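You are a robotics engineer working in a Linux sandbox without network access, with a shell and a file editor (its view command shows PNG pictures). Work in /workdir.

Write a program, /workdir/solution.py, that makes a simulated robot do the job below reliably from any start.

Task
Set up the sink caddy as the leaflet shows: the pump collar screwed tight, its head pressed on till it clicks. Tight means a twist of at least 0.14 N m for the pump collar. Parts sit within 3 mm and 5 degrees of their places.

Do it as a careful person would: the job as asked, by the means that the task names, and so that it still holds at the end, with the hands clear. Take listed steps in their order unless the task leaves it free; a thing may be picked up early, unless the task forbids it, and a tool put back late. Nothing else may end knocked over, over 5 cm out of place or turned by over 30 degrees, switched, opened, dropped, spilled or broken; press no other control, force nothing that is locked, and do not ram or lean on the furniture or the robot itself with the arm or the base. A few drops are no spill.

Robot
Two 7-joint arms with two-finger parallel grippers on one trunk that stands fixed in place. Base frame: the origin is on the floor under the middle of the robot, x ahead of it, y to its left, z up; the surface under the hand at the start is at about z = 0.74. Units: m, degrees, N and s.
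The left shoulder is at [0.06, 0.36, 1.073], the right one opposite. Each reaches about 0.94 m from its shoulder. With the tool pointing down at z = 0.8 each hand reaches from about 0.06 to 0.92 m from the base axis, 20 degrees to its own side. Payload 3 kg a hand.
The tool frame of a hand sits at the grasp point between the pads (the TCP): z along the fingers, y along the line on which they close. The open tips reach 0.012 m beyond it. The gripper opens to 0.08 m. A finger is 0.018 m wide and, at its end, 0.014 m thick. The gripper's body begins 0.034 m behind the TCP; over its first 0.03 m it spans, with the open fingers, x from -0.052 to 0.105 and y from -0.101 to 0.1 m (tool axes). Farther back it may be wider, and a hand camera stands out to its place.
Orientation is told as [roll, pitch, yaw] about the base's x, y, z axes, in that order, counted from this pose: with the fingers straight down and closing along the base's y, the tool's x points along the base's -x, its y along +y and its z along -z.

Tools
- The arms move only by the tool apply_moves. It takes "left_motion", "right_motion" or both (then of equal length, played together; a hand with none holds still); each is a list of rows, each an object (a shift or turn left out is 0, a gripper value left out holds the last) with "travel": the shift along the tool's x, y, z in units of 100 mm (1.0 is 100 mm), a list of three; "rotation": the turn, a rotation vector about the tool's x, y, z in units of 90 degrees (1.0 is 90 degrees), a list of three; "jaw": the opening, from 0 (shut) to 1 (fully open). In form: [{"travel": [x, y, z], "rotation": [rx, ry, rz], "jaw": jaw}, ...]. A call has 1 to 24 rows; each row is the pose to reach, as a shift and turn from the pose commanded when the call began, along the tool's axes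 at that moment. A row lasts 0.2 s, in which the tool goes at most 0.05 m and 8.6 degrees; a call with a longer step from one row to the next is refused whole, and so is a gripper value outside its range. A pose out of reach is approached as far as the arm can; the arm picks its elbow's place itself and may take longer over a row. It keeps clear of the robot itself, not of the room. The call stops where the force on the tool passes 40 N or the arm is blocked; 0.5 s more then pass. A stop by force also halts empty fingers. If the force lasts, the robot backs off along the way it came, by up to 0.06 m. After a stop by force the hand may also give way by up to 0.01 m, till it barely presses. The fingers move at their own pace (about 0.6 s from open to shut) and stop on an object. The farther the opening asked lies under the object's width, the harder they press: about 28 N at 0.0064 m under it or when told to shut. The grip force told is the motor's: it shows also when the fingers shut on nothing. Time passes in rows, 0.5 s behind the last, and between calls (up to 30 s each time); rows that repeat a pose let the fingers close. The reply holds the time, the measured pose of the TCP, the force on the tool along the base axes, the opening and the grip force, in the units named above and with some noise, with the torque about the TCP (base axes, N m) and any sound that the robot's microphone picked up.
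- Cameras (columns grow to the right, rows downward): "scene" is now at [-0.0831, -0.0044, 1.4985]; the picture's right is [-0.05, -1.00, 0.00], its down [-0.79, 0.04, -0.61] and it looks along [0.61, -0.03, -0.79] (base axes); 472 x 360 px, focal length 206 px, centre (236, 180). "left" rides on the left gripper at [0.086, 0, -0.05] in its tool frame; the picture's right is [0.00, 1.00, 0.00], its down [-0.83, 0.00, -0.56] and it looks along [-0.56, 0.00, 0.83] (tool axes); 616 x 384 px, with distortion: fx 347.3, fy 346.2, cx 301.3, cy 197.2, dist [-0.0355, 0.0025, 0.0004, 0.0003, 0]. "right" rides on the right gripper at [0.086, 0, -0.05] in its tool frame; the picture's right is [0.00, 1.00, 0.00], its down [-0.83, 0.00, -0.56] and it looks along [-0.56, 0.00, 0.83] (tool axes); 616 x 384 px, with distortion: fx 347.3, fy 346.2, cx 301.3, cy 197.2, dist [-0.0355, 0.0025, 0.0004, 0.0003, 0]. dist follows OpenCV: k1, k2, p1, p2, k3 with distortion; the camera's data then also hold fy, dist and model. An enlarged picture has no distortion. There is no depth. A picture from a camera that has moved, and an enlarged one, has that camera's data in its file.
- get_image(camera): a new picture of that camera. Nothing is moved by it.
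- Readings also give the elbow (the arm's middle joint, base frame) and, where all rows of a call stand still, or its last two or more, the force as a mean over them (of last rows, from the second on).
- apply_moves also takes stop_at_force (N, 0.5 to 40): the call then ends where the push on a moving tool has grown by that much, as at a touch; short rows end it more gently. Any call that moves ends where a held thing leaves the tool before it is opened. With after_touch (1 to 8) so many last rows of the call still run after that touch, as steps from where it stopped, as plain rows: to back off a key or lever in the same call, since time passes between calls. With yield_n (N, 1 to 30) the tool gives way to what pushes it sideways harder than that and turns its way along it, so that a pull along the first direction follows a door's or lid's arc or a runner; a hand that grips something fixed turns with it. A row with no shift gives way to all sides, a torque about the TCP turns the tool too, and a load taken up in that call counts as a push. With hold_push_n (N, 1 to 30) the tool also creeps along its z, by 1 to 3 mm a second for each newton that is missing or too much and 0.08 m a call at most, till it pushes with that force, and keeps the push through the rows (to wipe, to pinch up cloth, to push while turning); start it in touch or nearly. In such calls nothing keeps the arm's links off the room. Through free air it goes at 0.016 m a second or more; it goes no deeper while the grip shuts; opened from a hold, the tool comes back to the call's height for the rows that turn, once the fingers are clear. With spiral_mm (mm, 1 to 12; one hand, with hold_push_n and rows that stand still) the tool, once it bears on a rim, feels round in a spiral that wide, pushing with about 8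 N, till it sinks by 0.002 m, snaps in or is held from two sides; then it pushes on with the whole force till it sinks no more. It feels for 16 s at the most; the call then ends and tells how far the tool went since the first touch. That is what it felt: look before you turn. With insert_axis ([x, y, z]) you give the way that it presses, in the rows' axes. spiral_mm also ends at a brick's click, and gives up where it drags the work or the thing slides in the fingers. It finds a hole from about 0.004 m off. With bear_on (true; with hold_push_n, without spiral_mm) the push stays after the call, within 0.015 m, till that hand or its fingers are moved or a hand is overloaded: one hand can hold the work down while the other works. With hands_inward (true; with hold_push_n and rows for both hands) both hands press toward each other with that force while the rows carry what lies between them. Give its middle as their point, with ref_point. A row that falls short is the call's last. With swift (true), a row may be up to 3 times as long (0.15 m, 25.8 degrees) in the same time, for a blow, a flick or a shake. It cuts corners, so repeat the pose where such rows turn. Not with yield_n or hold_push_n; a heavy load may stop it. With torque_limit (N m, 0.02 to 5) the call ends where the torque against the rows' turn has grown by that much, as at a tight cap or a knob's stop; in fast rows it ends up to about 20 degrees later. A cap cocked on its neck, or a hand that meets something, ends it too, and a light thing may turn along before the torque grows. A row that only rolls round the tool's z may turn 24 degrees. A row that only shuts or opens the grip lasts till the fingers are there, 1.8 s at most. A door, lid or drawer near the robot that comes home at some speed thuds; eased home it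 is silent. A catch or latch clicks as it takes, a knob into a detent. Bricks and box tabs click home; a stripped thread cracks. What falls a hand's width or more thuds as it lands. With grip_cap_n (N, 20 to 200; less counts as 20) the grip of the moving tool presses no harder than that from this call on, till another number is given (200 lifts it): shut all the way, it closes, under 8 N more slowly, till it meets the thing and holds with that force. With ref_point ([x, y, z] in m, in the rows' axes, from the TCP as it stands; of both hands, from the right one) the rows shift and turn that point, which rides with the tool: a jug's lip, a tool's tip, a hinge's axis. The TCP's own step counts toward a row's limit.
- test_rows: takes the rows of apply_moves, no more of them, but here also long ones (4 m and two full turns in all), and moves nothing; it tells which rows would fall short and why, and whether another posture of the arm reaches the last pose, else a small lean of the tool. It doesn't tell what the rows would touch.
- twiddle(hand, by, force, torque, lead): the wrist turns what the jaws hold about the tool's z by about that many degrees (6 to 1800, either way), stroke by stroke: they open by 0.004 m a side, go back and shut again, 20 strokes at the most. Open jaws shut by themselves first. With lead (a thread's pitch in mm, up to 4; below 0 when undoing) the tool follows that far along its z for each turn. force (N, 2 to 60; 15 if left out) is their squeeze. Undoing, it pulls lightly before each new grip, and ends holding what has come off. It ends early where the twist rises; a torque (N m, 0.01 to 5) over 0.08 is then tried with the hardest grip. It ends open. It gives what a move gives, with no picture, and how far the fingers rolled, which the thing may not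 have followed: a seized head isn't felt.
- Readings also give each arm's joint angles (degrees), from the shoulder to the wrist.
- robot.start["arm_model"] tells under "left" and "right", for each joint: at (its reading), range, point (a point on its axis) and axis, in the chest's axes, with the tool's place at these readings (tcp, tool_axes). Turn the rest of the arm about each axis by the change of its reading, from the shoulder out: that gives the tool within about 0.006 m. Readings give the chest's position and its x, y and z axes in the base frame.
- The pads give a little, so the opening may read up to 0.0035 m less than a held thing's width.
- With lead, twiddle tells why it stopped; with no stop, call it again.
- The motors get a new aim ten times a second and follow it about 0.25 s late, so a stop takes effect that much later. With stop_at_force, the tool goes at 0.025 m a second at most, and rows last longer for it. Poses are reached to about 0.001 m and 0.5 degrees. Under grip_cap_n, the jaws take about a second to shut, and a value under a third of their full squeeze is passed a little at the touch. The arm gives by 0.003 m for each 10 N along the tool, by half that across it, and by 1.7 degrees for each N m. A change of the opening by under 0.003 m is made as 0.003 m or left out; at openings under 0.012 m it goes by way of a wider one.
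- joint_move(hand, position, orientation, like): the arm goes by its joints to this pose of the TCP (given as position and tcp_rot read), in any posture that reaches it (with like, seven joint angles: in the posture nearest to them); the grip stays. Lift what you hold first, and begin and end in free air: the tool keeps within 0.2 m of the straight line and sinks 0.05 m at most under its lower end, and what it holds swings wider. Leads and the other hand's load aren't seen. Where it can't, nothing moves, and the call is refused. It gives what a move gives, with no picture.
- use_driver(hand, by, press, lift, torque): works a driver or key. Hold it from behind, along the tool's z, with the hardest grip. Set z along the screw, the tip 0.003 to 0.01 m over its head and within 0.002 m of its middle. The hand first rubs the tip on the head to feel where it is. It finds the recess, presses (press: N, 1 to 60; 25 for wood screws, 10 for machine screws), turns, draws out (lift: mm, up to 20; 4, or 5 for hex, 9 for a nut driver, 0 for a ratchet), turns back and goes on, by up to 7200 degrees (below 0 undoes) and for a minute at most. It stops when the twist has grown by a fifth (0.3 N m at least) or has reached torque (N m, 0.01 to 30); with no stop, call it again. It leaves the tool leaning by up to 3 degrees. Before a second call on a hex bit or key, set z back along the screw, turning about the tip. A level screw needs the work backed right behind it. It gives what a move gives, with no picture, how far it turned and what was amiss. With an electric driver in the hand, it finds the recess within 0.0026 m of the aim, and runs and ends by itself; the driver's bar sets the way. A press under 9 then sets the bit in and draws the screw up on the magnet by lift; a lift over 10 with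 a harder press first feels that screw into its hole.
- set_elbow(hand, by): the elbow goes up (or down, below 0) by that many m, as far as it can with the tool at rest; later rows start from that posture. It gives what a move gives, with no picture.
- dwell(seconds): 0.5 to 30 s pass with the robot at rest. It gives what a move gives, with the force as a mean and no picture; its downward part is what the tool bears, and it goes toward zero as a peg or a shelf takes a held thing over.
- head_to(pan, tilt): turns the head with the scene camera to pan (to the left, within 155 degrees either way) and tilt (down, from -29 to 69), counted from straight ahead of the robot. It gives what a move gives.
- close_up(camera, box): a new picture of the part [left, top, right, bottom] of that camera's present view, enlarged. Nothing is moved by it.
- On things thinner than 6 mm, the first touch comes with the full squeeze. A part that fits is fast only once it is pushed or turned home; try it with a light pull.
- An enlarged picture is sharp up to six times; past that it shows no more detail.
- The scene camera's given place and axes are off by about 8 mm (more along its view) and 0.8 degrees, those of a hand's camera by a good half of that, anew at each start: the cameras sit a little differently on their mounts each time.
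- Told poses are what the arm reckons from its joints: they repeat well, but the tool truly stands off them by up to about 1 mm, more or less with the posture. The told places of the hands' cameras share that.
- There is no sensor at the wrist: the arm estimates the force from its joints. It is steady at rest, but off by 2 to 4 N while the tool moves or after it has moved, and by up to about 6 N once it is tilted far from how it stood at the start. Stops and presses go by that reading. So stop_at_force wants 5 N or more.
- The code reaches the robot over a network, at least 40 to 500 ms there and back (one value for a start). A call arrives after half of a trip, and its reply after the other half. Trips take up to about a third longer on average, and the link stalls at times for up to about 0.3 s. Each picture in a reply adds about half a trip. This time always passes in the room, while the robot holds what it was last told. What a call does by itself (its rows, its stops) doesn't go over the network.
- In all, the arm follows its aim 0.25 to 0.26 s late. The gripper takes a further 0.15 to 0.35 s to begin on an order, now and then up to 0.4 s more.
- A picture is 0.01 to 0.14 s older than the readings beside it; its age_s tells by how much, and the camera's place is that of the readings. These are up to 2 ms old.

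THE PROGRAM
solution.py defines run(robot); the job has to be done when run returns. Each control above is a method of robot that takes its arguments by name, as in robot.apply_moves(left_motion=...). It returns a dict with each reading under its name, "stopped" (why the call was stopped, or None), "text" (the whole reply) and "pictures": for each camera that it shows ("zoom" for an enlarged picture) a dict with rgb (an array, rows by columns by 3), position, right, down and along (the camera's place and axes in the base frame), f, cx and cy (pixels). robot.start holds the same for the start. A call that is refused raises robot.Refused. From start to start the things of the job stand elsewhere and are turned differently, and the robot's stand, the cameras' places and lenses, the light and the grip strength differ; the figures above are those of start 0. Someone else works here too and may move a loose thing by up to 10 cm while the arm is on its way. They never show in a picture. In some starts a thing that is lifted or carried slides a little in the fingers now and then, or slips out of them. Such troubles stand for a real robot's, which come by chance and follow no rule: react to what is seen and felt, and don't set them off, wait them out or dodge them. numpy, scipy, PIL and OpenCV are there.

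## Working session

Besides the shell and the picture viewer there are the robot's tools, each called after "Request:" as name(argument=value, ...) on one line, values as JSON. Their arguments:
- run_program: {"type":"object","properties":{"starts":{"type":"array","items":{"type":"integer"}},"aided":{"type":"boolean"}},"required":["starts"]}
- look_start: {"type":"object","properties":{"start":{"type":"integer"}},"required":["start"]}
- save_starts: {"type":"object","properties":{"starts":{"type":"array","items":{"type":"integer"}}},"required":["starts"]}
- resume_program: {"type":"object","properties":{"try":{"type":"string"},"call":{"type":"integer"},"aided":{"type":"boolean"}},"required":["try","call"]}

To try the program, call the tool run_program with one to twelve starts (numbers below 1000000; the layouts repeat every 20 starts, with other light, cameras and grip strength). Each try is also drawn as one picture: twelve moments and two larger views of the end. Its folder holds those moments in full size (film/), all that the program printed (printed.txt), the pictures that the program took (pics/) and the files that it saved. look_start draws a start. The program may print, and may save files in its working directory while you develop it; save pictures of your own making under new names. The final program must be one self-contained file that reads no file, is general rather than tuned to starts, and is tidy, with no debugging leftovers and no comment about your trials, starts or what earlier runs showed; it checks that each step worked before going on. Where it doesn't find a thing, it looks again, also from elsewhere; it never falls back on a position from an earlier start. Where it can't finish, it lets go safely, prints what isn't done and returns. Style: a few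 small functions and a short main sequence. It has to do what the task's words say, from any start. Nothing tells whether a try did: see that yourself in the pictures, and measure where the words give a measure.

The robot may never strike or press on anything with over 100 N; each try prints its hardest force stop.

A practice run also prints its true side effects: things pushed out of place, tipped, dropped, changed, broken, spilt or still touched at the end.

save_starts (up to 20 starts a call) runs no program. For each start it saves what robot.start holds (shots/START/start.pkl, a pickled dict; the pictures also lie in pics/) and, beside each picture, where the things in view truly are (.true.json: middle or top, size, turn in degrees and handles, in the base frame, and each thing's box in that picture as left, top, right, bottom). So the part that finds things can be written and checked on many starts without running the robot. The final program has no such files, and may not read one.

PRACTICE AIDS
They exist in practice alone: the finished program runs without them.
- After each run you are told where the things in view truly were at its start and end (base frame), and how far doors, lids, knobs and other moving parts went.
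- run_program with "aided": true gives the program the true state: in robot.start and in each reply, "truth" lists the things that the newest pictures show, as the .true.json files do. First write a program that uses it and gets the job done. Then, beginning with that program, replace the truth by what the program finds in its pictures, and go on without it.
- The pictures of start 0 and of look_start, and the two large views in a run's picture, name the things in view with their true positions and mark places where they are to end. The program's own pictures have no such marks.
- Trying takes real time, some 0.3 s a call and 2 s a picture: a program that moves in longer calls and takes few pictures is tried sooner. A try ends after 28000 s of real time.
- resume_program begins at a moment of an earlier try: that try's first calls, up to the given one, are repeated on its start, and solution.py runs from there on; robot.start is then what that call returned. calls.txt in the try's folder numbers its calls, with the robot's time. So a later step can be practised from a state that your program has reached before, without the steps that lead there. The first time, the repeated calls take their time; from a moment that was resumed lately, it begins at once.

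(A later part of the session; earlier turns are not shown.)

```bash
cd /workdir && ls -la . src dev bak && wc -l src/* && cat build.sh
```

```text
.:
total 448
drwxr-xr-x 10 agent agent   4096 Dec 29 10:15 .
drwxr-xr-x 22 root  root    4096 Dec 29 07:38 ..
drwxr-xr-x  2 agent agent   4096 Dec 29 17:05 __pycache__
drwxr-xr-x  7 agent agent   4096 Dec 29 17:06 bak
-rwxr-xr-x  1 agent agent    191 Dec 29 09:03 build.sh
drwxr-xr-x  3 agent agent   4096 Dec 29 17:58 dev
-rw-r--r--  1 agent agent 308412 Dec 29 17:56 m.png
drwxr-xr-x  2 agent agent   4096 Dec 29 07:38 pics
drwxr-xr-x 89 agent agent   4096 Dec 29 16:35 runs
drwxr-xr-x 22 agent agent   4096 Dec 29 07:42 shots
-rw-r--r--  1 agent agent  97230 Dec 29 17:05 solution.py
drwxr-xr-x  2 agent agent   4096 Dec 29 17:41 src
drwxr-xr-x  3 agent agent   4096 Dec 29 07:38 start0

bak:
total 28
drwxr-xr-x  7 agent agent 4096 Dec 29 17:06 .
drwxr-xr-x 10 agent agent 4096 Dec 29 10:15 ..
drwxr-xr-x  2 agent agent 4096 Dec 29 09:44 src1
drwxr-xr-x  2 agent agent 4096 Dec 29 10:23 src2
drwxr-xr-x  2 agent agent 4096 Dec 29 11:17 src3
drwxr-xr-x  2 agent agent 4096 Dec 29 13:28 src4
drwxr-xr-x  2 agent agent 4096 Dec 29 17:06 src5

dev:
total 22524
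drwxr-xr-x  3 agent agent    4096 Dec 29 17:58 .
drwxr-xr-x 10 agent agent    4096 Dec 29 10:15 ..
-rw-r--r--  1 agent agent 3500978 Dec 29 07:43 all_scene.png
-rw-r--r--  1 agent agent    1649 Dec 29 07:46 basic.py
drwxr-xr-x  2 agent agent    4096 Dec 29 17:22 cache
-rw-r--r--  1 agent agent     720 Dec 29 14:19 carry.py
-rw-r--r--  1 agent agent    2398 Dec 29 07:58 collect1.py
-rw-r--r--  1 agent agent    2314 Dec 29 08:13 collect2.py
-rw-r--r--  1 agent agent     433 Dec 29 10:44 ed.py
-rw-r--r--  1 agent agent     161 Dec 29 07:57 fake.py
-rw-r--r--  1 agent agent    6115 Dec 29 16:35 hooks.py
-rw-r--r--  1 agent agent    2539 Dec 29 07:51 kin.py
-rw-r--r--  1 agent agent 3538074 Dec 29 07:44 leaf.png
-rwxr-xr-x  1 agent agent     180 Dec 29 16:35 lg.sh
-rw-r--r--  1 agent agent    6643 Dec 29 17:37 lib.py
-rw-r--r--  1 agent agent 2244851 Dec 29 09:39 m.png
-rw-r--r--  1 agent agent 2910077 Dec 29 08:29 m2.png
-rw-r--r--  1 agent agent  962937 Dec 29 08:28 m_board.png
-rw-r--r--  1 agent agent 1036023 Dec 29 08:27 m_bottle.png
-rw-r--r--  1 agent agent  952989 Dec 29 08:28 m_collar.png
-rw-r--r--  1 agent agent  957244 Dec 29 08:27 m_cup.png
-rw-r--r--  1 agent agent  981683 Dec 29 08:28 m_grid.png
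-rw-r--r--  1 agent agent  991215 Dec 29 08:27 m_head.png
-rw-r--r--  1 agent agent  961503 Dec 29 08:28 m_rail.png
-rw-r--r--  1 agent agent  951411 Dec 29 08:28 m_scourer.png
-rw-r--r--  1 agent agent    3675 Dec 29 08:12 models0.py
-rw-r--r--  1 agent agent     803 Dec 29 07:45 mont.py
-rw-r--r--  1 agent agent    1003 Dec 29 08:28 o1.txt
-rw-r--r--  1 agent agent    1382 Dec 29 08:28 o2.txt
-rw-r--r--  1 agent agent    2948 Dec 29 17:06 p1.py
-rw-r--r--  1 agent agent    2367 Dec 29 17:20 p2.py
-rw-r--r--  1 agent agent     593 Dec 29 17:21 p3.py
-rw-r--r--  1 agent agent    1811 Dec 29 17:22 p4.py
-rw-r--r--  1 agent agent     292 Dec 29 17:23 p5.py
-rw-r--r--  1 agent agent     651 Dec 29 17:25 p6.py
-rw-r--r--  1 agent agent    1148 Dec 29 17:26 p7.py
-rw-r--r--  1 agent agent    5683 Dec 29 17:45 p8.py
-rw-r--r--  1 agent agent   10946 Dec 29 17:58 p9.py
-rw-r--r--  1 agent agent 2726648 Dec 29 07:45 parts.png
-rw-r--r--  1 agent agent     902 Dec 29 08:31 ref.py
-rw-r--r--  1 agent agent     908 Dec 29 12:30 scores.py
-rw-r--r--  1 agent agent     624 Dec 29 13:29 slides.py
-rw-r--r--  1 agent agent     570 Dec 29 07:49 t1.py
-rw-r--r--  1 agent agent     760 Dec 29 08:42 t10.py
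-rw-r--r--  1 agent agent     921 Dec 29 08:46 t11.py
-rw-r--r--  1 agent agent     135 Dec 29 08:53 t12.py
-rw-r--r--  1 agent agent     894 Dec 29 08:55 t13.py
-rw-r--r--  1 agent agent     835 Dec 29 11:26 t14.py
-rw-r--r--  1 agent agent     693 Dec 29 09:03 t15.py
-rw-r--r--  1 agent agent     298 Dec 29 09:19 t16.py
-rw-r--r--  1 agent agent     836 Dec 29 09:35 t17.py
-rw-r--r--  1 agent agent     935 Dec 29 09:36 t18.py
-rw-r--r--  1 agent agent     468 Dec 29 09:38 t19.py
-rw-r--r--  1 agent agent    1270 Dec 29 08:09 t2.py
-rw-r--r--  1 agent agent    1093 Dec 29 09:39 t20.py
-rw-r--r--  1 agent agent     634 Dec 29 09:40 t21.py
-rw-r--r--  1 agent agent     345 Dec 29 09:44 t22.py
-rw-r--r--  1 agent agent    1783 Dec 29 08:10 t3.py
-rw-r--r--  1 agent agent     946 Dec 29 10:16 t30.py
-rw-r--r--  1 agent agent     739 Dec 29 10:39 t31.py
-rw-r--r--  1 agent agent     468 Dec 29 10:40 t32.py
-rw-r--r--  1 agent agent    1407 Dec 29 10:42 t33.py
-rw-r--r--  1 agent agent    1048 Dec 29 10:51 t34.py
-rw-r--r--  1 agent agent     522 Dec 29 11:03 t35.py
-rw-r--r--  1 agent agent    1003 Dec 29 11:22 t36.py
-rw-r--r--  1 agent agent     527 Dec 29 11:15 t37.py
-rw-r--r--  1 agent agent     852 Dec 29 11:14 t38.py
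-rw-r--r--  1 agent agent     774 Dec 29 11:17 t39.py
-rw-r--r--  1 agent agent     709 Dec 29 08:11 t4.py
-rw-r--r--  1 agent agent     861 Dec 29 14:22 t40.py
-rw-r--r--  1 agent agent     998 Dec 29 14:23 t41.py
-rw-r--r--  1 agent agent    2189 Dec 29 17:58 t42.py
-rw-r--r--  1 agent agent    1099 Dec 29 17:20 t43.py
-rw-r--r--  1 agent agent    1279 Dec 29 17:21 t44.py
-rw-r--r--  1 agent agent    1836 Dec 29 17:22 t45.py
-rw-r--r--  1 agent agent     528 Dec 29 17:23 t46.py
-rw-r--r--  1 agent agent    1287 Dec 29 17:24 t47.py
-rw-r--r--  1 agent agent    1298 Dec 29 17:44 t47b.py
-rw-r--r--  1 agent agent     672 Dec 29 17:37 t48.py
-rw-r--r--  1 agent agent     819 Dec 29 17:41 t49.py
-rw-r--r--  1 agent agent     277 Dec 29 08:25 t5.py
-rw-r--r--  1 agent agent     635 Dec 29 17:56 t50.py
-rw-r--r--  1 agent agent     776 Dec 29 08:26 t6.py
-rw-r--r--  1 agent agent    1393 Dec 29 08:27 t7.py
-rw-r--r--  1 agent agent     639 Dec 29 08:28 t8.py
-rw-r--r--  1 agent agent    1997 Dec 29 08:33 t9.py
-rw-r--r--  1 agent agent     965 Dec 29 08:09 tune.py
-rw-r--r--  1 agent agent    1241 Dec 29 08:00 util.py

src:
total 124
drwxr-xr-x  2 agent agent  4096 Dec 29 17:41 .
drwxr-xr-x 10 agent agent  4096 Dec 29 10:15 ..
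-rw-r--r--  1 agent agent 13324 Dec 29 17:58 a_geometry.py
-rw-r--r--  1 agent agent  4427 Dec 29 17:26 b_models.py
-rw-r--r--  1 agent agent 13893 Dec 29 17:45 c_vision.py
-rw-r--r--  1 agent agent 16893 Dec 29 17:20 d_arms.py
-rw-r--r--  1 agent agent  7368 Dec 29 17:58 e_finding.py
-rw-r--r--  1 agent agent 16809 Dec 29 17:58 f_planning.py
-rw-r--r--  1 agent agent  9983 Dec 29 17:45 g_looking.py
-rw-r--r--  1 agent agent 12247 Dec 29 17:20 h_actions.py
-rw-r--r--  1 agent agent  3444 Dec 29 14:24 z_main.py
  274 src/a_geometry.py
   60 src/b_models.py
  259 src/c_vision.py
  321 src/d_arms.py
  131 src/e_finding.py
  299 src/f_planning.py
  199 src/g_looking.py
  259 src/h_actions.py
   90 src/z_main.py
 1892 total
#!/bin/sh
cd /workdir
if [ "$1" = final ]; then cat src/[a-z]_*.py > solution.py; else cat src/[a-y]_*.py ${1:-src/z_main.py} dev/hooks.py > solution.py; fi
python3 -m py_compile solution.py
```

```bash
cd /workdir && cat src/a_geometry.py src/b_models.py
```

```text
"""Set up the sink caddy as its leaflet shows.

Every thing is a small solid model.  The models are found in the pictures by colour and outline, and the same models
serve to plan grasps and paths that touch nothing else.  Lengths are in metres (model sizes in mm), angles in degrees.
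"""
import warnings
from collections import Counter, namedtuple
from contextlib import suppress
from functools import lru_cache
from itertools import product

import cv2
import numpy as np
from numpy.linalg import inv, norm
from scipy.sparse.csgraph import dijkstra
from scipy.spatial.transform import Rotation

X, Y, Z = np.eye(3)
TABLE_Z = 0.74
RANDOM = np.random.default_rng(0)


class Trouble(Exception):
    """A step did not work."""


class NoWay(Trouble):
    """An arm cannot get where it is wanted."""


class Refusal(Trouble):
    """The robot would not do what it was asked."""


def in_batches(size, function, *stacks):
    """The function of the stacks, worked out for a few of their entries at a time."""
    return np.concatenate([function(*[stack[k:k + size] for stack in stacks]) for k in range(0, max(len(stacks[0]), 1), size)])


# ------------------------------------------------------------------ poses (4 x 4 matrices, or stacks of them)

def pose(place=(0, 0, 0), turn=(0, 0, 0)):
    """The pose with this place and this rotation vector."""
    place, turn = np.broadcast_arrays(np.array(place, float), np.array(turn, float))
    T = np.tile(np.eye(4), place.shape[:-1] + (1, 1))
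    T[..., :3, :3] = Rotation.from_rotvec(np.radians(turn).reshape(-1, 3)).as_matrix().reshape(place.shape + (3,))
    T[..., :3, 3] = place
    return T


def turned(axis, angles):
    return pose(turn=np.multiply.outer(angles, axis))


def frame(place, z, y):
    """The pose at this place whose z axis is z and whose y axis is as near to y as can be."""
    z = unit(z)
    x = unit(np.cross(y, z))
    T = pose(np.asarray(place) + 0 * x)
    T[..., :3, :3] = np.stack(np.broadcast_arrays(x, np.cross(z, x), z), -1)
    return T


def circle(count):
    angles = (np.arange(count) + 0.5) * 2 * np.pi / count
    return np.c_[np.cos(angles), np.sin(angles), 0 * angles]


def unit(v):
    return v / np.maximum(norm(v, axis=-1, keepdims=True), 1e-12)


def turn_of(T):
    R = T[..., :3, :3]
    return Rotation.from_matrix(R.reshape(-1, 3, 3)).as_rotvec(degrees=True).reshape(R.shape[:-1])


def carry(T, points):
    return points @ np.swapaxes(T[..., :3, :3], -1, -2) + T[..., None, :3, 3]


def every(*stacks):
    """All products of one pose from each stack."""
    out = np.eye(4)[None]
    for stack in stacks:
        out = (out[:, None] @ np.reshape(stack, (1, -1, 4, 4))).reshape(-1, 4, 4)
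    return out


def between(A, B, shares):
    """Poses on the straight way from A to B."""
    step = inv(A) @ B
    return A @ pose(np.outer(shares, step[:3, 3]), np.outer(shares, turn_of(step)))


def gap(A, B):
    """Distance and angle between two poses."""
    step = inv(A) @ B
    return norm(step[..., :3, 3], axis=-1), norm(turn_of(step), axis=-1)


def lean(T):
    return np.degrees(np.arccos(np.clip(T[..., 2, 2], -1, 1)))


# ------------------------------------------------------------------ solid models

# Colours as log(red / green), log(green / blue) and log brightness, less the table's, and the tolerances of these.
COLOURS = {"white": (-0.11, -0.22, 0.1, 0.06, 0.08, 0.45), "black": (-0.05, -0.2, -1.3, 0.15, 0.2, 0.45),
           "slate": (-0.14, -0.28, -0.75, 0.06, 0.08, 0.5), "steel": (-0.12, -0.24, -0.1, 0.07, 0.1, 0.6),
           "amber": (0.42, 0.38, -0.85, 0.15, 0.25, 0.5), "pink": (0.42, -0.11, -0.35, 0.12, 0.1, 0.5),
           "maroon": (0.42, -0.17, -0.95, 0.15, 0.1, 0.45), "walnut": (0.11, -0.05, -0.6, 0.07, 0.1, 0.35),
           "wood": (0.09, 0.15, -0.35, 0.06, 0.11, 0.45), "bristle": (-0.03, 0.05, -0.3, 0.05, 0.08, 0.5),
           "paper": (-0.11, -0.24, 0.05, 0.06, 0.08, 0.4), "chrome": (-0.03, -0.08, -0.3, 0.17, 0.28, 0.9),
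           "table": (0, 0, 0, 0.05, 0.07, 0.45), None: (9, 9, 9, 1, 1, 1)}
VIEWS = np.array([(np.sqrt(1 - z * z) * np.cos(2.4 * k), np.sqrt(1 - z * z) * np.sin(2.4 * k), z)
                  for k, z in enumerate(np.linspace(-1, 1, 150))], np.float32)


def box(low, high, colour=None, bevel=0.0, at=np.eye(4)):
    low, high = np.array([low, high]) / 1000
    return dict(T=at @ pose((low + high) / 2), half=(high - low) / 2, slope=0.0, round=False,
                bevel=bevel / 1000, colour=colour)


def rod(a, b, radius, colour=None, bevel=0.0, end_radius=None):
    """A cylinder or cone from a to b; a bare number stands for that height on the z axis."""
    a, b = [np.array(p if np.ndim(p) else (0, 0, p)) / 1000 for p in (a, b)]
    ra, rb, length = radius / 1000, (end_radius or radius) / 1000, norm(b - a)
    return dict(T=frame((a + b) / 2, b - a, (0.3, 0.8, 0.5)), half=np.array([ra + rb, ra + rb, length]) / 2,
                slope=(rb - ra) / length, round=True, bevel=bevel / 1000, colour=colour)


def lathe(profile, colour):
    """Cones along the z axis through these (height, radius) points."""
    return [rod(z0, z1, r0, colour, end_radius=r1) for (z0, r0), (z1, r1) in zip(profile, profile[1:])]


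class Shape:
    """Boxes and rods joined, less the cuts, which are open upward.  Pieces without a colour have no outline."""

    def __init__(self, solids, cuts=(), gleams=False):
        self.gleams = gleams        # whether its chrome shows streaks of light along its z axis
        self.pieces, self.solids = list(solids) + list(cuts), len(solids)
        T, half, self.slope, self.round, self.bevel = [
            np.array([p[key] for p in self.pieces], np.float32) for key in ("T", "half", "slope", "round", "bevel")]
        self.into, self.core = inv(T)[:, :3].transpose(1, 0, 2), (half - self.bevel[:, None]).T
        corners = carry(T, half[:, None] * (np.indices((2, 2, 2)).reshape(3, -1).T * 2 - 1))[:self.solids]
        self.low, self.high = corners.min((0, 1)), corners.max((0, 1))
        self.middle, self.radius = (self.low + self.high) / 2, norm(self.high - self.low) / 2
        self.memo = {}

    def piece_distances(self, points):
        local = self.into[..., :3] @ points.reshape(-1, 3).T.astype(np.float32) + self.into[..., 3:]
        q = np.abs(local) - self.core[..., None]
        k = self.round > 0
        radii = self.core[0, k, None] + self.slope[k, None] * np.clip(local[2, k], -self.core[2, k, None], self.core[2, k, None])
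        q[0, k] = np.hypot(local[0, k], local[1, k]) - radii
        q[1, k] = -1
        q[2, self.solids:] = -local[2, self.solids:] - self.core[2, self.solids:, None]
        return np.sqrt((np.maximum(q, 0) ** 2).sum(0)) + np.minimum(q.max(0), 0) - self.bevel[:, None]

    def distance(self, points):
        """Signed distance of points from the surface."""
        def of(some):
            d = self.piece_distances(some)
            return np.maximum(d[:self.solids].min(0), -d[self.solids:].min(0, initial=1))
        return in_batches(20000, of, points.reshape(-1, 3)).reshape(points.shape[:-1])

    def normals(self, points):
        return unit(np.stack([self.distance(points + e) - self.distance(points - e) for e in np.eye(3) * 2e-4], -1))

    def surface(self, step):
        """Points all over the surface, about a step apart."""
        if step not in self.memo:
            axes = [np.linspace(a - 0.6 * step, b + 0.6 * step, int((b - a) / step) + 3) for a, b in zip(self.low, self.high)]
            points = np.stack(np.meshgrid(*axes), -1).reshape(-1, 3)
            points = points[np.abs(self.distance(points) - 0.45 * step) < 0.6 * step]
            for _ in range(4):
                points = points - self.normals(points) * self.distance(points)[:, None]
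            self.memo[step] = points[np.abs(self.distance(points)) < 5e-4].astype(np.float32)
        return self.memo[step]

    def skeleton(self):
        """Points, tangents and radii of the lines round which the outline can run."""
        if "skeleton" not in self.memo:
            step, lines = max(0.0015, self.radius / 50), []
            for piece in filter(lambda piece: piece["colour"], self.pieces):
                T, bevel = piece["T"], piece["bevel"]
                for points, tangents, radii in piece_lines(piece["half"] - bevel, piece["slope"], piece["round"], step):
                    lines.append(np.c_[carry(T, points), (tangents + 0 * points) @ T[:3, :3].T, radii + bevel + 0 * points[:, 0]])
            lines = np.vstack(lines)
            ring = carry(frame(lines[:, :3], lines[:, 3:6], (0.3, 0.8, 0.5)), circle(24) * 5e-4)
            inside = (self.distance(ring) < 0).mean(1)
            self.memo["skeleton"] = lines[(lines[:, 6] > 0) | (np.abs(inside - 0.5) > 0.07) & (np.abs(inside - 0.5) < 0.45)]
        lines = self.memo["skeleton"]
        return lines[:, :3], lines[:, 3:6], lines[:, 6:]

    def in_line(self, points, eye):
        """Whether the shape comes near any line from a point to the eye."""
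        rays = unit(eye - points)
        return (norm(np.cross(self.middle - points, rays), axis=1) < self.radius).any()

    def blocks(self, points, eye, depth=2e-4):
        """Whether the shape stands between each point and the eye."""
        rays = unit(eye - points)
        middle = ((self.middle - points) * rays).sum(1)
        first = np.maximum(middle - self.radius, 0.001)
        last = np.minimum(middle + self.radius, norm(eye - points, axis=1))
        near = (last > first) & (norm(points + middle[:, None] * rays - self.middle, axis=1) < self.radius)
        along = first[near, None] + (last - first)[near, None] * np.linspace(0, 1, 28) ** 2
        hit = np.zeros(len(points), bool)
        hit[near] = self.distance(points[near, None] + along[..., None] * rays[near, None]).min(1, initial=1) < -depth
        return hit

    def outline(self, eye):
        """Points and tangents of the edges and the silhouette that are seen from the eye."""
        points, tangents, radii = self.skeleton()
        out, thick = unit(np.cross(tangents, eye - points)) * radii, radii[:, 0] > 0
        points, tangents = np.r_[points + out, (points - out)[thick]], np.r_[tangents, tangents[thick]]
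        keep = (np.abs(self.distance(points)) < 2e-4) & (norm(np.cross(tangents, unit(eye - points)), axis=1) > 0.3)
        points, tangents = points[keep], tangents[keep]
        keep = ~self.blocks(points, eye)
        return points[keep], tangents[keep]

    def hulls(self):
        """Sets of points that enclose the solid pieces; of a slab that others may lie on, only the sides."""
        corners, rims = np.indices((2, 2, 2)).reshape(3, -1).T * 2 - 1, np.r_[circle(12) + Z, circle(12) - Z]
        for piece in self.pieces[:self.solids]:
            if piece["colour"] == "walnut":
                for side in (X, -X, Y, -Y):
                    face = corners[corners @ side > 0] * piece["half"]
                    yield carry(piece["T"], np.r_[face + 0.003 * side, face - 0.004 * side])
            else:
                yield carry(piece["T"], (rims if piece["round"] else corners) * (piece["half"] + 0.001 + piece["half"].max() / 50))

    def skin(self):
        """Points of the surface in no order, each with its colour, that colour's tolerance and its normal."""
        if "skin" not in self.memo:
            points = RANDOM.permutation(self.surface(max(0.0015, self.radius / 25)))
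            colours = [COLOURS[self.pieces[k]["colour"]] for k in np.abs(self.piece_distances(points)).argmin(0)]
            self.memo["skin"] = np.c_[points, colours, self.normals(points)]
        return self.memo["skin"]

    def templates(self, views):
        """A table with, at least for these VIEWS, samples of the outline (point, tangent) and of the skin."""
        table, skin = self.memo.setdefault("templates", np.zeros((len(VIEWS), 96, 15), np.float32)), self.skin()
        for view in np.unique(views[table[views, 0, -1] == 0]):
            eye = self.middle + 0.45 * VIEWS[view]
            facing = skin[skin[:, 9:] @ VIEWS[view] > RANDOM.uniform(0.2, 1, len(skin))][:250]
            facing = facing[~self.blocks(facing[:, :3], eye)]
            gleams = facing[np.isclose(facing[:, 3:9], COLOURS["chrome"]).all(1) & (np.abs(facing[:, 11]) < 0.1), :3][:50 * self.gleams]
            lines = np.r_[np.hstack(self.outline(eye)), np.c_[gleams, 0 * gleams + Z]]
            table[view] = np.c_[np.resize(RANDOM.permutation(lines), (96, 6)), np.resize(facing[:, :9], (96, 9))] + 1e-9
        return table


def piece_lines(core, slope, is_round, step):
    """The edges of a box, or the rims and the axis of a rod, as (points, tangents, radii)."""
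    def span(half):
        count = int(2 * half / step)
        return (np.arange(count) + 0.5) / max(count, 1) * 2 * half - half

    if is_round:
        yield np.outer(span(core[2]), Z), Z, core[0] + slope * span(core[2])
        for z in (-core[2], core[2]):
            radius = core[0] + slope * z
            spokes = circle(int(2 * np.pi * radius / step) + 6)
            yield spokes * radius + z * Z, np.cross(Z, spokes), 0.0
    else:
        for axis in range(3):
            for signs in ((0, 1, 1), (0, 1, -1), (0, -1, 1), (0, -1, -1)):
                yield np.outer(span(core[axis]), np.eye(3)[axis]) + core * np.roll(signs, axis), np.eye(3)[axis], 0.0



# ------------------------------------------------------------------ the things (origins at the bottom middle)

PALM = Shape([box((-20, -102, -70), (20, 102, -34), bevel=3), box((-26, -103, -125), (26, 103, -60), bevel=5),
              box((-53, -17, -80), (-20, 17, -43)), box((71, -14, -81), (109, 14, -46), bevel=8),
              rod((25, 0, -93), (85, 0, -68), 8), rod(-150, -100, 45), box((-40, -89, -150), (40, 89, -107), bevel=10)])
FINGER = Shape([box((-9, 0, -8), (9, 14.5, 12)), box((-10, 5, -22), (10, 21, -8)), box((-11, 10, -36), (11, 26, -20))])

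TIPS = Shape([box((8, 49.5 * side - 2.25 + 2.25 * side, -6), (9, 49.5 * side + 2.25 + 2.25 * side, 9.5), "white") for side in (-1, 1)]
             + [box((7, 44 * side - 5.5, -6), (8, 44 * side + 5.5, 9.5), "black") for side in (-1, 1)])


@lru_cache
def sponge(thick=1.0, wide=1.0):
    """The scourer, squeezed to these shares of its thickness and width."""
    return Shape([box((a * thick, -34 * wide, 0), (b * thick, 34 * wide, 90), colour, 2.3 * min(thick, wide))
                  for a, b, colour in ((-15, 7.5, "pink"), (7.5, 15, "maroon"))])


SHEET = pose((0, -0.0965, 0), (-30, 0, 0))
RAIL_PATH = [(x * side, 0, z) for side in (-1, 1) for x, z in ((90, 0), (90, 116), (87.3, 126), (80, 133.3), (70, 136))[::-side]]
SHAPES = {
    "mast": Shape([rod((-120, 0, 700), (-120, 0, 1450), 45), rod((-110, 0, 1400), (-110, 0, 1600), 100)]),
    "unseen low": Shape([box((250, -800, 740), (1200, 700, 890))]),
    "unseen high": Shape([box((700, -400, 740), (1200, 300, 1010))]),
    "leaflet": Shape([box((-210, 0, 0), (210, 2, 306), "paper", at=SHEET), box((-208, -20, 0), (208, 95, 110)),
                      box((-208, 2, 20), (208, 30, 300), at=SHEET), box((-208, 30, 0), (208, 95, 250))]),
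    "board": Shape([box((-200, -90, 0), (200, 90, 12), "walnut", 1), rod((60, 30, 12), (60, 30, 98), 11.5, "wood")]
                   + [box((x - 12, 58, 12), (x + 12, 82, 31), "wood") for x in (-170, 10)], [rod((60, 30, 80), (60, 30, 98), 8, "black")]),
    "caddy": Shape([box((-125, -65, 0), (125, 65, 34), "slate")],
                   [box((-106, -37, 14), (-54, 15, 34), "slate"), box((-20.3, -56.3, 14), (20.3, 34.3, 34), "slate"),
                    rod((80, -11, 14), (80, -11, 34), 28, "slate")] + [rod((x, 50, 14), (x, 50, 34), 4.55, "slate") for x in (-90, 90)]),
    "bottle": Shape([box((-25, -25, 0), (25, 25, 85), "amber", 4), rod(84, 99, 12, "amber")], [rod(85, 99, 8.7, "black")]),
    "collar": Shape(lathe([(-70.8, 3.1), (-18, 3.1), (-10.3, 7), (1, 7)], "white")
                    + [rod(0, 17.5, 16.5, "black"), rod(17, 29.5, 6.8, "black"), rod(29, 40.2, 4, "black")]),
    "head": Shape([rod(0, 20.5, 12.4, "chrome"), rod(20.5, 22, 12.4, "steel", end_radius=11), box((-3.8, -42.3, 13), (3.8, -10, 20.3), "steel", 1.3)], gleams=True),
    "grid": Shape([box((-19, -44, 0), (19, 44, 5), "white")] + [box((-19, y - 1.5, 0), (19, y + 1.5, 42), "white") for y in (-42.5, 42.5)],
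                  [box((-12, y - 2, 1), (12, y + 2, 5), "black") for y in range(-30, 31, 12)]),
    "scourer": sponge(),
    "cup": Shape([rod(0, 38, 27, "white")], [rod(5, 38, 23.8, "white")]),
    "brush": Shape(lathe([(0, 21.5), (28, 19.5)], "bristle")
                   + lathe([(28, 20), (31, 21.2), (38, 21.3), (43, 11), (56, 15), (68, 14.8), (76, 8.7)], "wood")),
    "rail": Shape([rod(a, b, 4, "chrome") for a, b in zip(RAIL_PATH, RAIL_PATH[1:])]),
}

STANDING, ON_SIDE, UPENDED = [(0, 0, 0)], [(90, 0, 0), (-90, 0, 0), (0, 90, 0), (0, -90, 0)], [(180, 0, 0)]
FURNITURE, UNSEEN = ("caddy", "board", "leaflet"), ("unseen low", "unseen high")

# The colour by which each thing is sought, and the ways it may rest (as rotation vectors; the likelier, the more often).
SOUGHT = {"caddy": ("slate", STANDING), "board": ("walnut", STANDING), "leaflet": ("paper", STANDING),
          "rail": ("chrome", ON_SIDE[:1]), "scourer": ("pink", 3 * STANDING + ON_SIDE), "bottle": ("amber", STANDING + ON_SIDE[:1]),
          "cup": ("white", 3 * STANDING + ON_SIDE[:1] + UPENDED), "grid": ("white", 8 * STANDING + ON_SIDE + UPENDED),
          "brush": ("wood", STANDING + ON_SIDE[:1]), "collar": ("black", ON_SIDE[:1]),
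          "head": ("steel", 4 * STANDING + [(9, 90, 9), (9, -90, -9)] + UPENDED)}
RAIL_STAND = pose((-0.08, 0.07, 0.012))      # where the board holds the rail


def middle_of(name, T):
    return carry(T, SHAPES[name].middle[None])[..., 0, :]
```

```bash
cd /workdir && cat src/c_vision.py src/e_finding.py
```

```text
# ------------------------------------------------------------------ pictures

LOGARITHMS = np.log(np.arange(256, dtype=np.float32) + 15)
OPPONENTS = np.array([(1, -1, 0), (0, 1, -1), (1 / 3, 1 / 3, 1 / 3)], np.float32)


class Slack:
    """A small unknown shift and turn of a pose, with the size to be expected of it."""

    def __init__(self, spread, base=np.eye(4)):
        self.spread, self.offset, self.base, self.T = np.array(spread, float), np.zeros(6), base, base

    def add(self, step):
        self.offset = self.offset + step
        self.T = pose(self.offset[:3], self.offset[3:]) @ self.base


FIXED = (1e-6,) * 6
LOOSE = (0.02, 0.02, 0.02, 20, 20, 20)
LEVEL = (0.02, 0.02, 0.0005, 0.1, 0.1, 20)
MOUNT = (0.01, 0.01, 0.01, 1, 1, 1)
DRIFT = (0.001, 0.001, 0.001, 0.08, 0.08, 0.08)


class Mount(Slack):
    """How a camera sits on its hand, and what the table looks like in it."""
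    table_colour = np.zeros(3, np.float32)


class Picture:
    """A picture from a hand's camera, with the solids (shape, pose) of the robot that may hide something in it.

    The hand stands off its told pose by a drift that differs with the arm's posture.
    """

    def __init__(self, data, tool, mount, drift, screens=()):
        self.data, self.tool, self.mount, self.drift, self.screens = data, tool, mount, drift, list(screens)
        self.focal = np.float32([data["f"], data.get("fy", data["f"])])
        self.centre = np.float32([data["cx"], data["cy"]]) - 0.5
        self.bend = np.float32(data.get("dist", (0, 0)))
        self.size = np.array(data["rgb"].shape[1::-1])
        self.cover(())

    @property
    def camera(self):
        return self.tool @ self.drift.T @ self.mount.T

    def from_hand(self):
        """The same picture with the tool's frame for a world."""
        return Picture(self.data, np.eye(4), self.mount, Slack(FIXED))

    def pixels(self, points):
        seen = carry(inv(self.camera).astype(np.float32), points.reshape(-1, 3).astype(np.float32))
        return self.project(*seen.T).reshape(points.shape[:-1] + (2,))

    def project(self, x, y, z):
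        x, y = x / np.maximum(z, 1e-3), y / np.maximum(z, 1e-3)
        square = np.minimum(x * x + y * y, 4)
        bend = 1 + square * (self.bend[0] + self.bend[1] * square)
        return np.stack([x * bend * self.focal[0] + self.centre[0], y * bend * self.focal[1] + self.centre[1]], -1)

    def shows(self, points, border=3):
        pixels = self.pixels(points)
        return ((pixels > border) & (pixels < self.size - 1 - border)).all(-1)

    def pixel_size(self, point):
        return max(carry(inv(self.camera), point)[0, 2], 0.03) / self.focal[0]

    def blurred(self, sigma):
        return cv2.GaussianBlur(cv2.LUT(self.data["rgb"], LOGARITHMS), (0, 0), max(sigma, 0.7))

    def colours(self, sigma):
        """The picture's colours as in COLOURS."""
        return cv2.transform(self.blurred(sigma), OPPONENTS) - self.mount.table_colour

    def edges(self, sigma):
        """The doubled directions of the edges, spread by sigma."""
        dx, dy = [cv2.Sobel(self.colours(0.7) * np.float32([2.5, 2, 1]), -1, k, 1 - k, scale=1 / 8) for k in (1, 0)]
        xx, yy, xy = [(a * b).sum(2) for a, b in ((dx, dx), (dy, dy), (dx, dy))]
        edges = np.dstack([yy - xx, -2 * xy]) * (self.mask / (xx + yy + 0.05 ** 2))[..., None]
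        return cv2.GaussianBlur(edges, (0, 0), sigma) * self.mask[..., None] * np.float32(min(np.hypot(1, sigma / 2), 2.3))

    def cover(self, solids):
        """Leave these solids and the robot out of the features from now on."""
        self.mask, self.layers = np.pad(np.ones(self.size[::-1] - 4, np.uint8), 2), {}
        for shape, T in self.screens + list(solids):
            for hull in shape.hulls():
                points = carry(T, hull)
                pixels = self.pixels(points[carry(inv(self.camera), points)[:, 2] > 0.01])
                if len(pixels) > 3:
                    cv2.fillConvexPoly(self.mask, cv2.convexHull(pixels.round().astype(np.int32)), 0)

    def features(self, kind, step, pixels):
        """The "edges" or "colours" at these pixels, blurred by step pixels, with the mask as a last channel."""
        if (kind, step) not in self.layers:
            layer = np.dstack([self.edges(step) if kind == "edges" else self.colours(step / 2), self.mask])
            self.layers[kind, step] = np.ascontiguousarray(layer[::step, ::step])
        return sample(self.layers[kind, step], pixels / np.float32(step))

    def hidden(self, points, others=()):
        return ~self.shows(points) | hidden(points, self.camera[:3, 3], self.screens + list(others))


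def hidden(points, eye, solids):
    out = np.zeros(len(points), bool)
    for shape, T in solids:
        if shape.in_line(carry(inv(T), points), carry(inv(T), eye)[0]):
            out |= shape.blocks(carry(inv(T), points), carry(inv(T), eye)[0], -0.0008)
    return out


def sample(layer, pixels):
    values = in_batches(30000, lambda rows: cv2.remap(layer, rows, None, cv2.INTER_LINEAR, borderMode=cv2.BORDER_REPLICATE),
                        pixels.reshape(-1, pixels.shape[-2], 2))
    return values.reshape(pixels.shape[:-1] + (-1,))


# ------------------------------------------------------------------ fitting a model's outline to the edges in pictures

def match_edges(picture, shape, T, reach, others):
    """For the outline's points: their places, the directions across, the offsets to the best edge and its strength."""
    eye = picture.camera[:3, 3]
    points, tangents = shape.outline(carry(inv(T), eye)[0])
    points, tangents = carry(T, points), tangents @ T[:3, :3].T
    seen = ~picture.hidden(points, others)
    if seen.sum() < 8:
        return np.zeros((0, 3)), np.zeros((0, 3)), np.zeros(0), np.zeros(0)
    points, tangents = points[seen], tangents[seen]
    pixel = picture.pixel_size(points.mean(0))
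    step, across = max(reach / 8, 0.6 * pixel, 0.00012), unit(np.cross(tangents, points - eye))
    offsets = np.arange(-int(reach / step) - 3, int(reach / step) + 4) * step
    strips = points[:, None, None] + offsets[:, None] * across[:, None, None] \
        + np.array([-2.5, 0, 2.5])[:, None, None] * step * tangents[:, None, None]
    strips = sample(picture.blurred(0.7 * step / pixel), picture.pixels(strips))
    slopes = strips[:, :, 2:] - strips[:, :, :-2]
    slopes = np.concatenate([slopes, 2 * (slopes - slopes.mean(-1, keepdims=True))], -1)
    sharp = np.maximum(norm(slopes.mean(1), axis=-1) - 0.7 * norm(slopes.std(1), axis=-1), 0)
    left, middle, right, offsets = sharp[:, :-2], sharp[:, 1:-1], sharp[:, 2:], offsets[2:-2]
    strength = middle ** 2 / (middle ** 2 + 0.09 ** 2) * ((middle >= left) & (middle >= right))
    best = np.arange(len(points)), (strength * np.exp(-0.7 * (offsets / offsets[-1]) ** 2)).argmax(1)
    fraction = 0.5 * (right - left)[best] / np.maximum((2 * middle - left - right)[best], 1e-6)
    return points, across, offsets[best[1]] + np.clip(fraction, -0.5, 0.5) * step, strength[best]


class Guess:
    """A model at a pose, the pictures that show it, and how far it may shift along and turn about the given axes."""

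    def __init__(self, shape, T, pictures, give=FIXED, axes=np.eye(4)):
        self.shape, self.T, self.pictures, self.slack, self.axes, self.score = shape, T, pictures, Slack(give), axes, 0.0

    @property
    def pivot(self):
        return frame(carry(self.T, self.shape.middle)[0], self.axes[:3, 2], self.axes[:3, 1])

    def equations(self, slacks, reach, others):
        """For each point of the outline: how the slacks move it, how far off its edge lies and how strong that is."""
        out = [np.zeros((0, 6 * len(slacks) + 2))]
        for picture in self.pictures:
            points, across, offsets, strengths = match_edges(picture, self.shape, self.T, reach, others)
            own, of_camera = levers(self.pivot, points, across), levers(picture.tool, points, -across)
            out.append(np.column_stack([own if slack is self.slack else of_camera * (slack in (picture.mount, picture.drift))
                                        for slack in slacks] + [offsets, strengths]))
        return np.vstack(out)


def adjust(guesses, others=(), reach=0.005, free=None):
    """Move the guesses till their outlines lie on the edges; each one's score tells how much of its outline does.

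    The slacks in free (if not given, the drifts of the pictures) are fitted too.
    """
    free = [picture.drift for guess in guesses for picture in guess.pictures] if free is None else free
    slacks, finest = [guess.slack for guess in guesses] + list(dict.fromkeys(free)), 0.0007
    spread = np.concatenate([slack.spread for slack in slacks])
    for reach in np.r_[reach, np.geomspace(reach, finest, 2 + int(2 * np.log2(reach / finest)))]:
        parts = [guess.equations(slacks, reach, list(others) + [(g.shape, g.T) for g in guesses if g is not guess]) for guess in guesses]
        rows, (offsets, strengths) = np.vstack(parts)[:, :-2], np.vstack(parts)[:, -2:].T
        step, pull = np.zeros(len(spread)), np.concatenate([slack.offset for slack in slacks]) / spread ** 2
        for scale in reach * np.array([0.7, 0.5, 0.35, 0.3]):
            weighted = rows.T * strengths / (1 + ((offsets - rows @ step) / scale) ** 2) ** 2 / (25 * scale ** 2)
            step = np.linalg.solve(weighted @ rows + np.diag(spread ** -2), weighted @ offsets - pull)
        for slack, shift in zip(slacks, step.reshape(-1, 6)):
            slack.add(shift)
        for guess, shift, part in zip(guesses, step.reshape(-1, 6), parts):
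            guess.T = guess.pivot @ pose(shift[:3], shift[3:]) @ inv(guess.pivot) @ guess.T
            guess.score = (part[:, -1] * np.exp(-((part[:, -2] - part[:, :-2] @ step) / 0.0008) ** 2)).sum() / (len(part) + 10)
    return guesses


def fit(shape, T, pictures, others=(), reach=0.005, give=LOOSE, free=None):
    """The pose and the score of a single guess, once it is adjusted."""
    guess, = adjust([Guess(shape, T, pictures, give)], others, reach, free)
    return guess.T, guess.score


def levers(axes, points, directions):
    """How far points move along the directions for each shift along and turn about the axes."""
    directions = directions @ axes[:3, :3]
    return np.c_[directions, np.radians(np.cross(carry(inv(axes), points), directions))]


# ------------------------------------------------------------------ searching for a model in pictures

def agreement(colours, wanted):
    """From 0 to 1, how well colours agree with the wanted ones, which come with their tolerances."""
    wanted = np.float32(wanted)
    misfit = sum(((colours[..., k] - wanted[..., k]) / wanted[..., k + 3]) ** 2 for k in range(3))
    return 1 / (1 + (misfit / 4) ** 2)


def likeness(shape, poses, pictures, blur, count=96):
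    """How well the model's outline and colours agree with the pictures, for each of the poses."""
    total, seen = np.zeros(len(poses)), np.zeros(len(poses))
    middles = (poses @ np.r_[shape.middle, 1])[:, :3]
    for picture in pictures:
        pixel = picture.pixel_size(np.median(middles, 0))
        shown = np.flatnonzero(picture.shows(middles, -shape.radius / pixel / 2))
        if not len(shown):
            continue
        T = (inv(picture.camera) @ poses[shown]).astype(np.float32)[:, :3]
        views = (np.einsum("nij,ni->nj", T[..., :3], T @ np.float32([*shape.middle, 1])) @ VIEWS.T).argmin(1)
        sampled = shape.templates(views)[views, :count].transpose(0, 2, 1)
        (x, y, z), (tx, ty, tz), skin = [(T[..., :3] @ sampled[:, k:k + 3] + T[..., 3:] * (k != 3)).transpose(1, 0, 2) for k in (0, 3, 6)]
        step = 2 ** round(np.log2(max(blur / pixel, 1)))
        edges = picture.features("edges", step, picture.project(x, y, z))
        colours = picture.features("colours", step, picture.project(*skin[..., ::2]))
        u, v = tx * z - x * tz, ty * z - y * tz
        along = (edges[..., 0] * (u * u - v * v) + edges[..., 1] * 2 * u * v) / (u * u + v * v + 1e-9)
        tint = agreement(colours, sampled[:, 9:, ::2].transpose(0, 2, 1)) - 0.5
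        total[shown] += along.mean(1) + 0.6 * (colours[..., 3] * tint).mean(1)
        seen[shown] += edges[..., 2].mean(1)
    return total / (seen + 0.5)


def search(shape, seeds, pictures, settle, doubt, blur, tilt):
    """The best few distinct poses that grow from the seeds; settle sets poses down on what lies under them."""
    first = in_batches(5000, lambda some: likeness(shape, some, pictures, blur, 16), seeds)
    poses = seeds[np.argsort(-first)[:len(seeds) // 8]]
    poses = poses[np.argsort(doubt(poses) - likeness(shape, poses, pictures, blur, 48))[:600]]
    poses = poses[distinct(shape, poses, 60)]
    for size in blur * np.geomspace(1, 0.25, 7):
        shifts = RANDOM.normal(size=(len(poses), 24, 6)) * RANDOM.uniform(0.2, 1.5, (len(poses), 24, 1)) * size
        shifts[:, 0] = 0
        middles = carry(poses, shape.middle[None])
        turns = np.degrees(shifts[..., 3:] / shape.radius) * (1.5 * tilt, 1.5 * tilt, 1.5)
        tries = settle((pose(middles + shifts[..., :3], turns) @ pose(-middles) @ poses[:, None]).reshape(-1, 4, 4))
        scores = (likeness(shape, tries, pictures, size, 64) - doubt(tries)).reshape(len(poses), -1)
        order = np.argsort(-scores.max(1))[:max(6, int(0.65 * len(poses)))]
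        poses = tries.reshape(len(poses), -1, 4, 4)[order, scores.argmax(1)[order]]
    return poses[distinct(shape, poses, 3)]


def distinct(shape, poses, count):
    """Numbers of the first poses that differ from all before them."""
    marks, left, out = carry(poses, shape.middle + np.r_[np.eye(3), -np.eye(3)] * (shape.high - shape.low) / 2), np.arange(len(poses)), []
    while len(left) and len(out) < count:
        out.append(left[0])
        left = left[norm(marks[left] - marks[left[0]], axis=-1).max(1) > 0.3 * shape.radius]
    return out


# ------------------------------------------------------------------ finding things

def grid_points(xs, ys, zs):
    return np.stack(np.meshgrid(np.arange(*xs), np.arange(*ys), zs, indexing="ij"), -1).astype(np.float32)


def colour_share(colour, points, pictures):
    """For each point, in how large a share of the pictures that show it it has this colour."""
    total, seen = 0, 0
    for picture in pictures:
        colours = picture.features("colours", 2, picture.pixels(points))
        total, seen = total + colours[..., 3] * agreement(colours, COLOURS[colour]), seen + colours[..., 3]
    return total / (seen + 0.5)


def note_table_colour(picture):
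    """Learn from a picture from above what the table looks like in this camera."""
    points = grid_points((0.42, 0.8, 0.01), (-0.6, 0.5, 0.01), [TABLE_Z]).reshape(-1, 3)
    colours = sample(picture.colours(1), picture.pixels(points[~picture.hidden(points)])[None])[0] + picture.mount.table_colour
    colours = colours[np.abs(colours[:, :2] - (0.19, 0.36)).max(1) < 0.12]
    picture.mount.table_colour = np.median(colours[colours[:, 2] > np.median(colours[:, 2]) - 0.1], 0) - np.float32(0.04 * Z)


def table_edge(pictures, outward, span, along, by_colour):
    """Where, within the span, the table ends in this direction at a straight edge."""
    offsets, slopes, steps = np.arange(*span, 0.002), np.linspace(-0.09, 0.09, 19), np.arange(*along, 0.01)
    way, places = X + Y - np.abs(outward), offsets[:, None, None] + slopes[:, None] * (steps - steps.mean())
    points, total = places[..., None] * np.abs(outward) + steps[:, None] * way + TABLE_Z * Z, 0
    for picture in pictures:
        pixels = picture.pixels(points)
        edges, (u, v) = picture.features("edges", 2, pixels), np.moveaxis(unit(picture.pixels(points + 0.001 * way) - pixels), -1, 0)
        total = total + edges[..., 0] * (u * u - v * v) + edges[..., 1] * 2 * u * v
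    if by_colour:
        inside, outside = [colour_share("table", points + step * outward, pictures) for step in (-0.02, 0.02)]
        total = total * (inside - outside + 0.1)
    return places[np.unravel_index(total.sum(-1).argmax(), places.shape[:2])]


def settler(world, name):
    """A function that sets poses of this thing down on the table, on the board, or on the caddy and into its pockets."""
    points = SHAPES[name].surface(SHAPES[name].radius / 5)
    slabs = [(slab, inv(world.poses[slab]).astype(np.float32)) for slab in ("board", "caddy") if slab in world.poses and name in PARTS]

    def settle(poses):
        placed = carry(poses.astype(np.float32), points)
        heights = placed[..., 2] - TABLE_Z
        for slab, into in slabs:
            local, half = carry(into, placed), SHAPES[slab].pieces[0]["half"]
            over = (np.abs(local[..., 0]) < half[0]) & (np.abs(local[..., 1]) < half[1])
            sunk = slab == "caddy" and SHAPES[slab].distance(local[over] * (X + Y) + 0.024 * Z) > -0.002
            heights[over] -= 2 * half[2] - 0.02 * sunk
        poses[:, 2, 3] -= heights.min(1)
        return poses
    return settle


def seeds_for(world, name, pictures, count=30000):
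    """Resting poses of the thing, strewn where the pictures have its colour."""
    shape, (colour, rests) = SHAPES[name], SOUGHT[name]
    step = max(0.005, shape.radius / 15)
    spots = grid_points((world.front, 1.1, step), (-0.8, world.wall, step), TABLE_Z + np.array([0.018, 0.03, 0.045, 0.065, 0.09]))
    spots = spots[remoteness(name, spots[:, :, 0]) < 0.25]
    weights = colour_share(colour, spots, pictures) * (world.distance(spots, UNSEEN + (name,), 0.004) > 0.003)
    weights = (weights.max(1) + 0.02).astype(float) ** 5 * np.exp(-20 * remoteness(name, spots[:, 0]))
    weights *= 1 + 30 * nearness(world, name, spots[:, 0])
    spots = spots[RANDOM.choice(len(spots), count, p=weights / weights.sum()), 0] + RANDOM.uniform(-0.5, 0.5, (count, 3)) * step
    skin = shape.skin()
    marks = RANDOM.choice(skin[np.isclose(skin[:, 3:9], COLOURS[colour]).all(1), :3], count)
    return pose(spots, np.outer(RANDOM.uniform(0, 360, count), Z)) @ pose(turn=rests)[RANDOM.integers(len(rests), size=count)] @ pose(-marks)


def remoteness(name, points):
    """How far points lie outside the arms' working area or, for the leaflet, the ground behind it."""
    return np.maximum(norm(points[..., :2] - ((0.85, 0) if name == "leaflet" else (0.55, 0.1)), axis=-1) - 0.38, 0)


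def nearness(world, name, points):
    """1 for points where the thing was last known to be, falling to 0 away from there."""
    return np.exp(-(norm(points[..., :2] - world.link.traces.get(name, 9 * X)[:2], axis=-1) / 0.12) ** 2)


def askew(name, poses, rests):
    """By what angle the thing at these poses is tipped from the nearest of these ways to rest."""
    ups = every(pose(turn=rests), PARTS[name].turns if name in PARTS else PLAIN)[:, 2, :3]
    return np.degrees(np.arccos((poses[:, 2, :3] @ ups.T).max(1).clip(-1, 1)))


def refine(world, name, T, pictures):
    """Fit a thing that is at rest; a part that nearly stands upright is tried as standing."""
    shape, others = SHAPES[name], world.solids(name)
    if name in FURNITURE:
        return fit(shape, T, pictures, others, 0.008, LEVEL, free=())
    T, score = fit(shape, T, pictures, others, 0.004, (0.004, 0.004, 0.002, 6, 6, 6))
    if lean(T) < 8:
        level = frame(carry(T, shape.middle)[0], Z, T[:3, 1]) @ pose(-shape.middle)
        level = level if name == "rail" else settler(world, name)(level[None])[0]
        if gap(T, level)[0] < 0.005:
            level, level_score = fit(shape, level, pictures, others, 0.002, LEVEL)
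            if level_score > score - 0.04:
                return level, level_score
    return T, score


def is_same(name, A, B):
    """Whether the thing takes up the same space at both poses."""
    return np.abs(SHAPES[name].distance(carry(inv(B) @ A, SHAPES[name].skin()[:300, :3]))).max() < 0.002 + 0.03 * SHAPES[name].radius


def find(world, name, pictures, guesses=()):
    """The likeliest pose of the thing, among the guesses and all others, and how well its outline fits the pictures."""
    shape, settle, large = SHAPES[name], settler(world, name), name in FURNITURE
    for picture in pictures:
        picture.cover(world.solids(name))

    def doubt(poses):
        middles, points = middle_of(name, poses), carry(poses, shape.skin()[:30, :3])
        overlap = np.maximum(-world.distance(points, UNSEEN + (name,), 0.001) - 0.002, 0).mean(1)
        overhang, near = np.maximum(world.front - middles[:, 0], 0), nearness(world, name, middles)
        tipped = lean(poses) * (name in ("cup", "grid", "head")) * (1 - near) / 1500
        propped = np.clip(askew(name, poses, SOUGHT[name][1]) - 8, 0, 20) * (name != "rail") / 170
        return 200 * (overlap + overhang) + tipped + propped + 1.5 * remoteness(name, middles) - 0.08 * near

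    found = search(shape, in_batches(1000, settle, seeds_for(world, name, pictures)), pictures, settle, doubt,
                   blur=max(0.004, shape.radius / 15), tilt=not large)
    poses, scores = map(np.array, zip(*[refine(world, name, T, pictures) for T in [*found, *guesses]]))
    best = (0.7 * scores + likeness(shape, poses, pictures, 0.003 if large else 0.001) - doubt(poses)).argmax()
    for picture in pictures:
        picture.cover(())
    return poses[best], scores[best]
```

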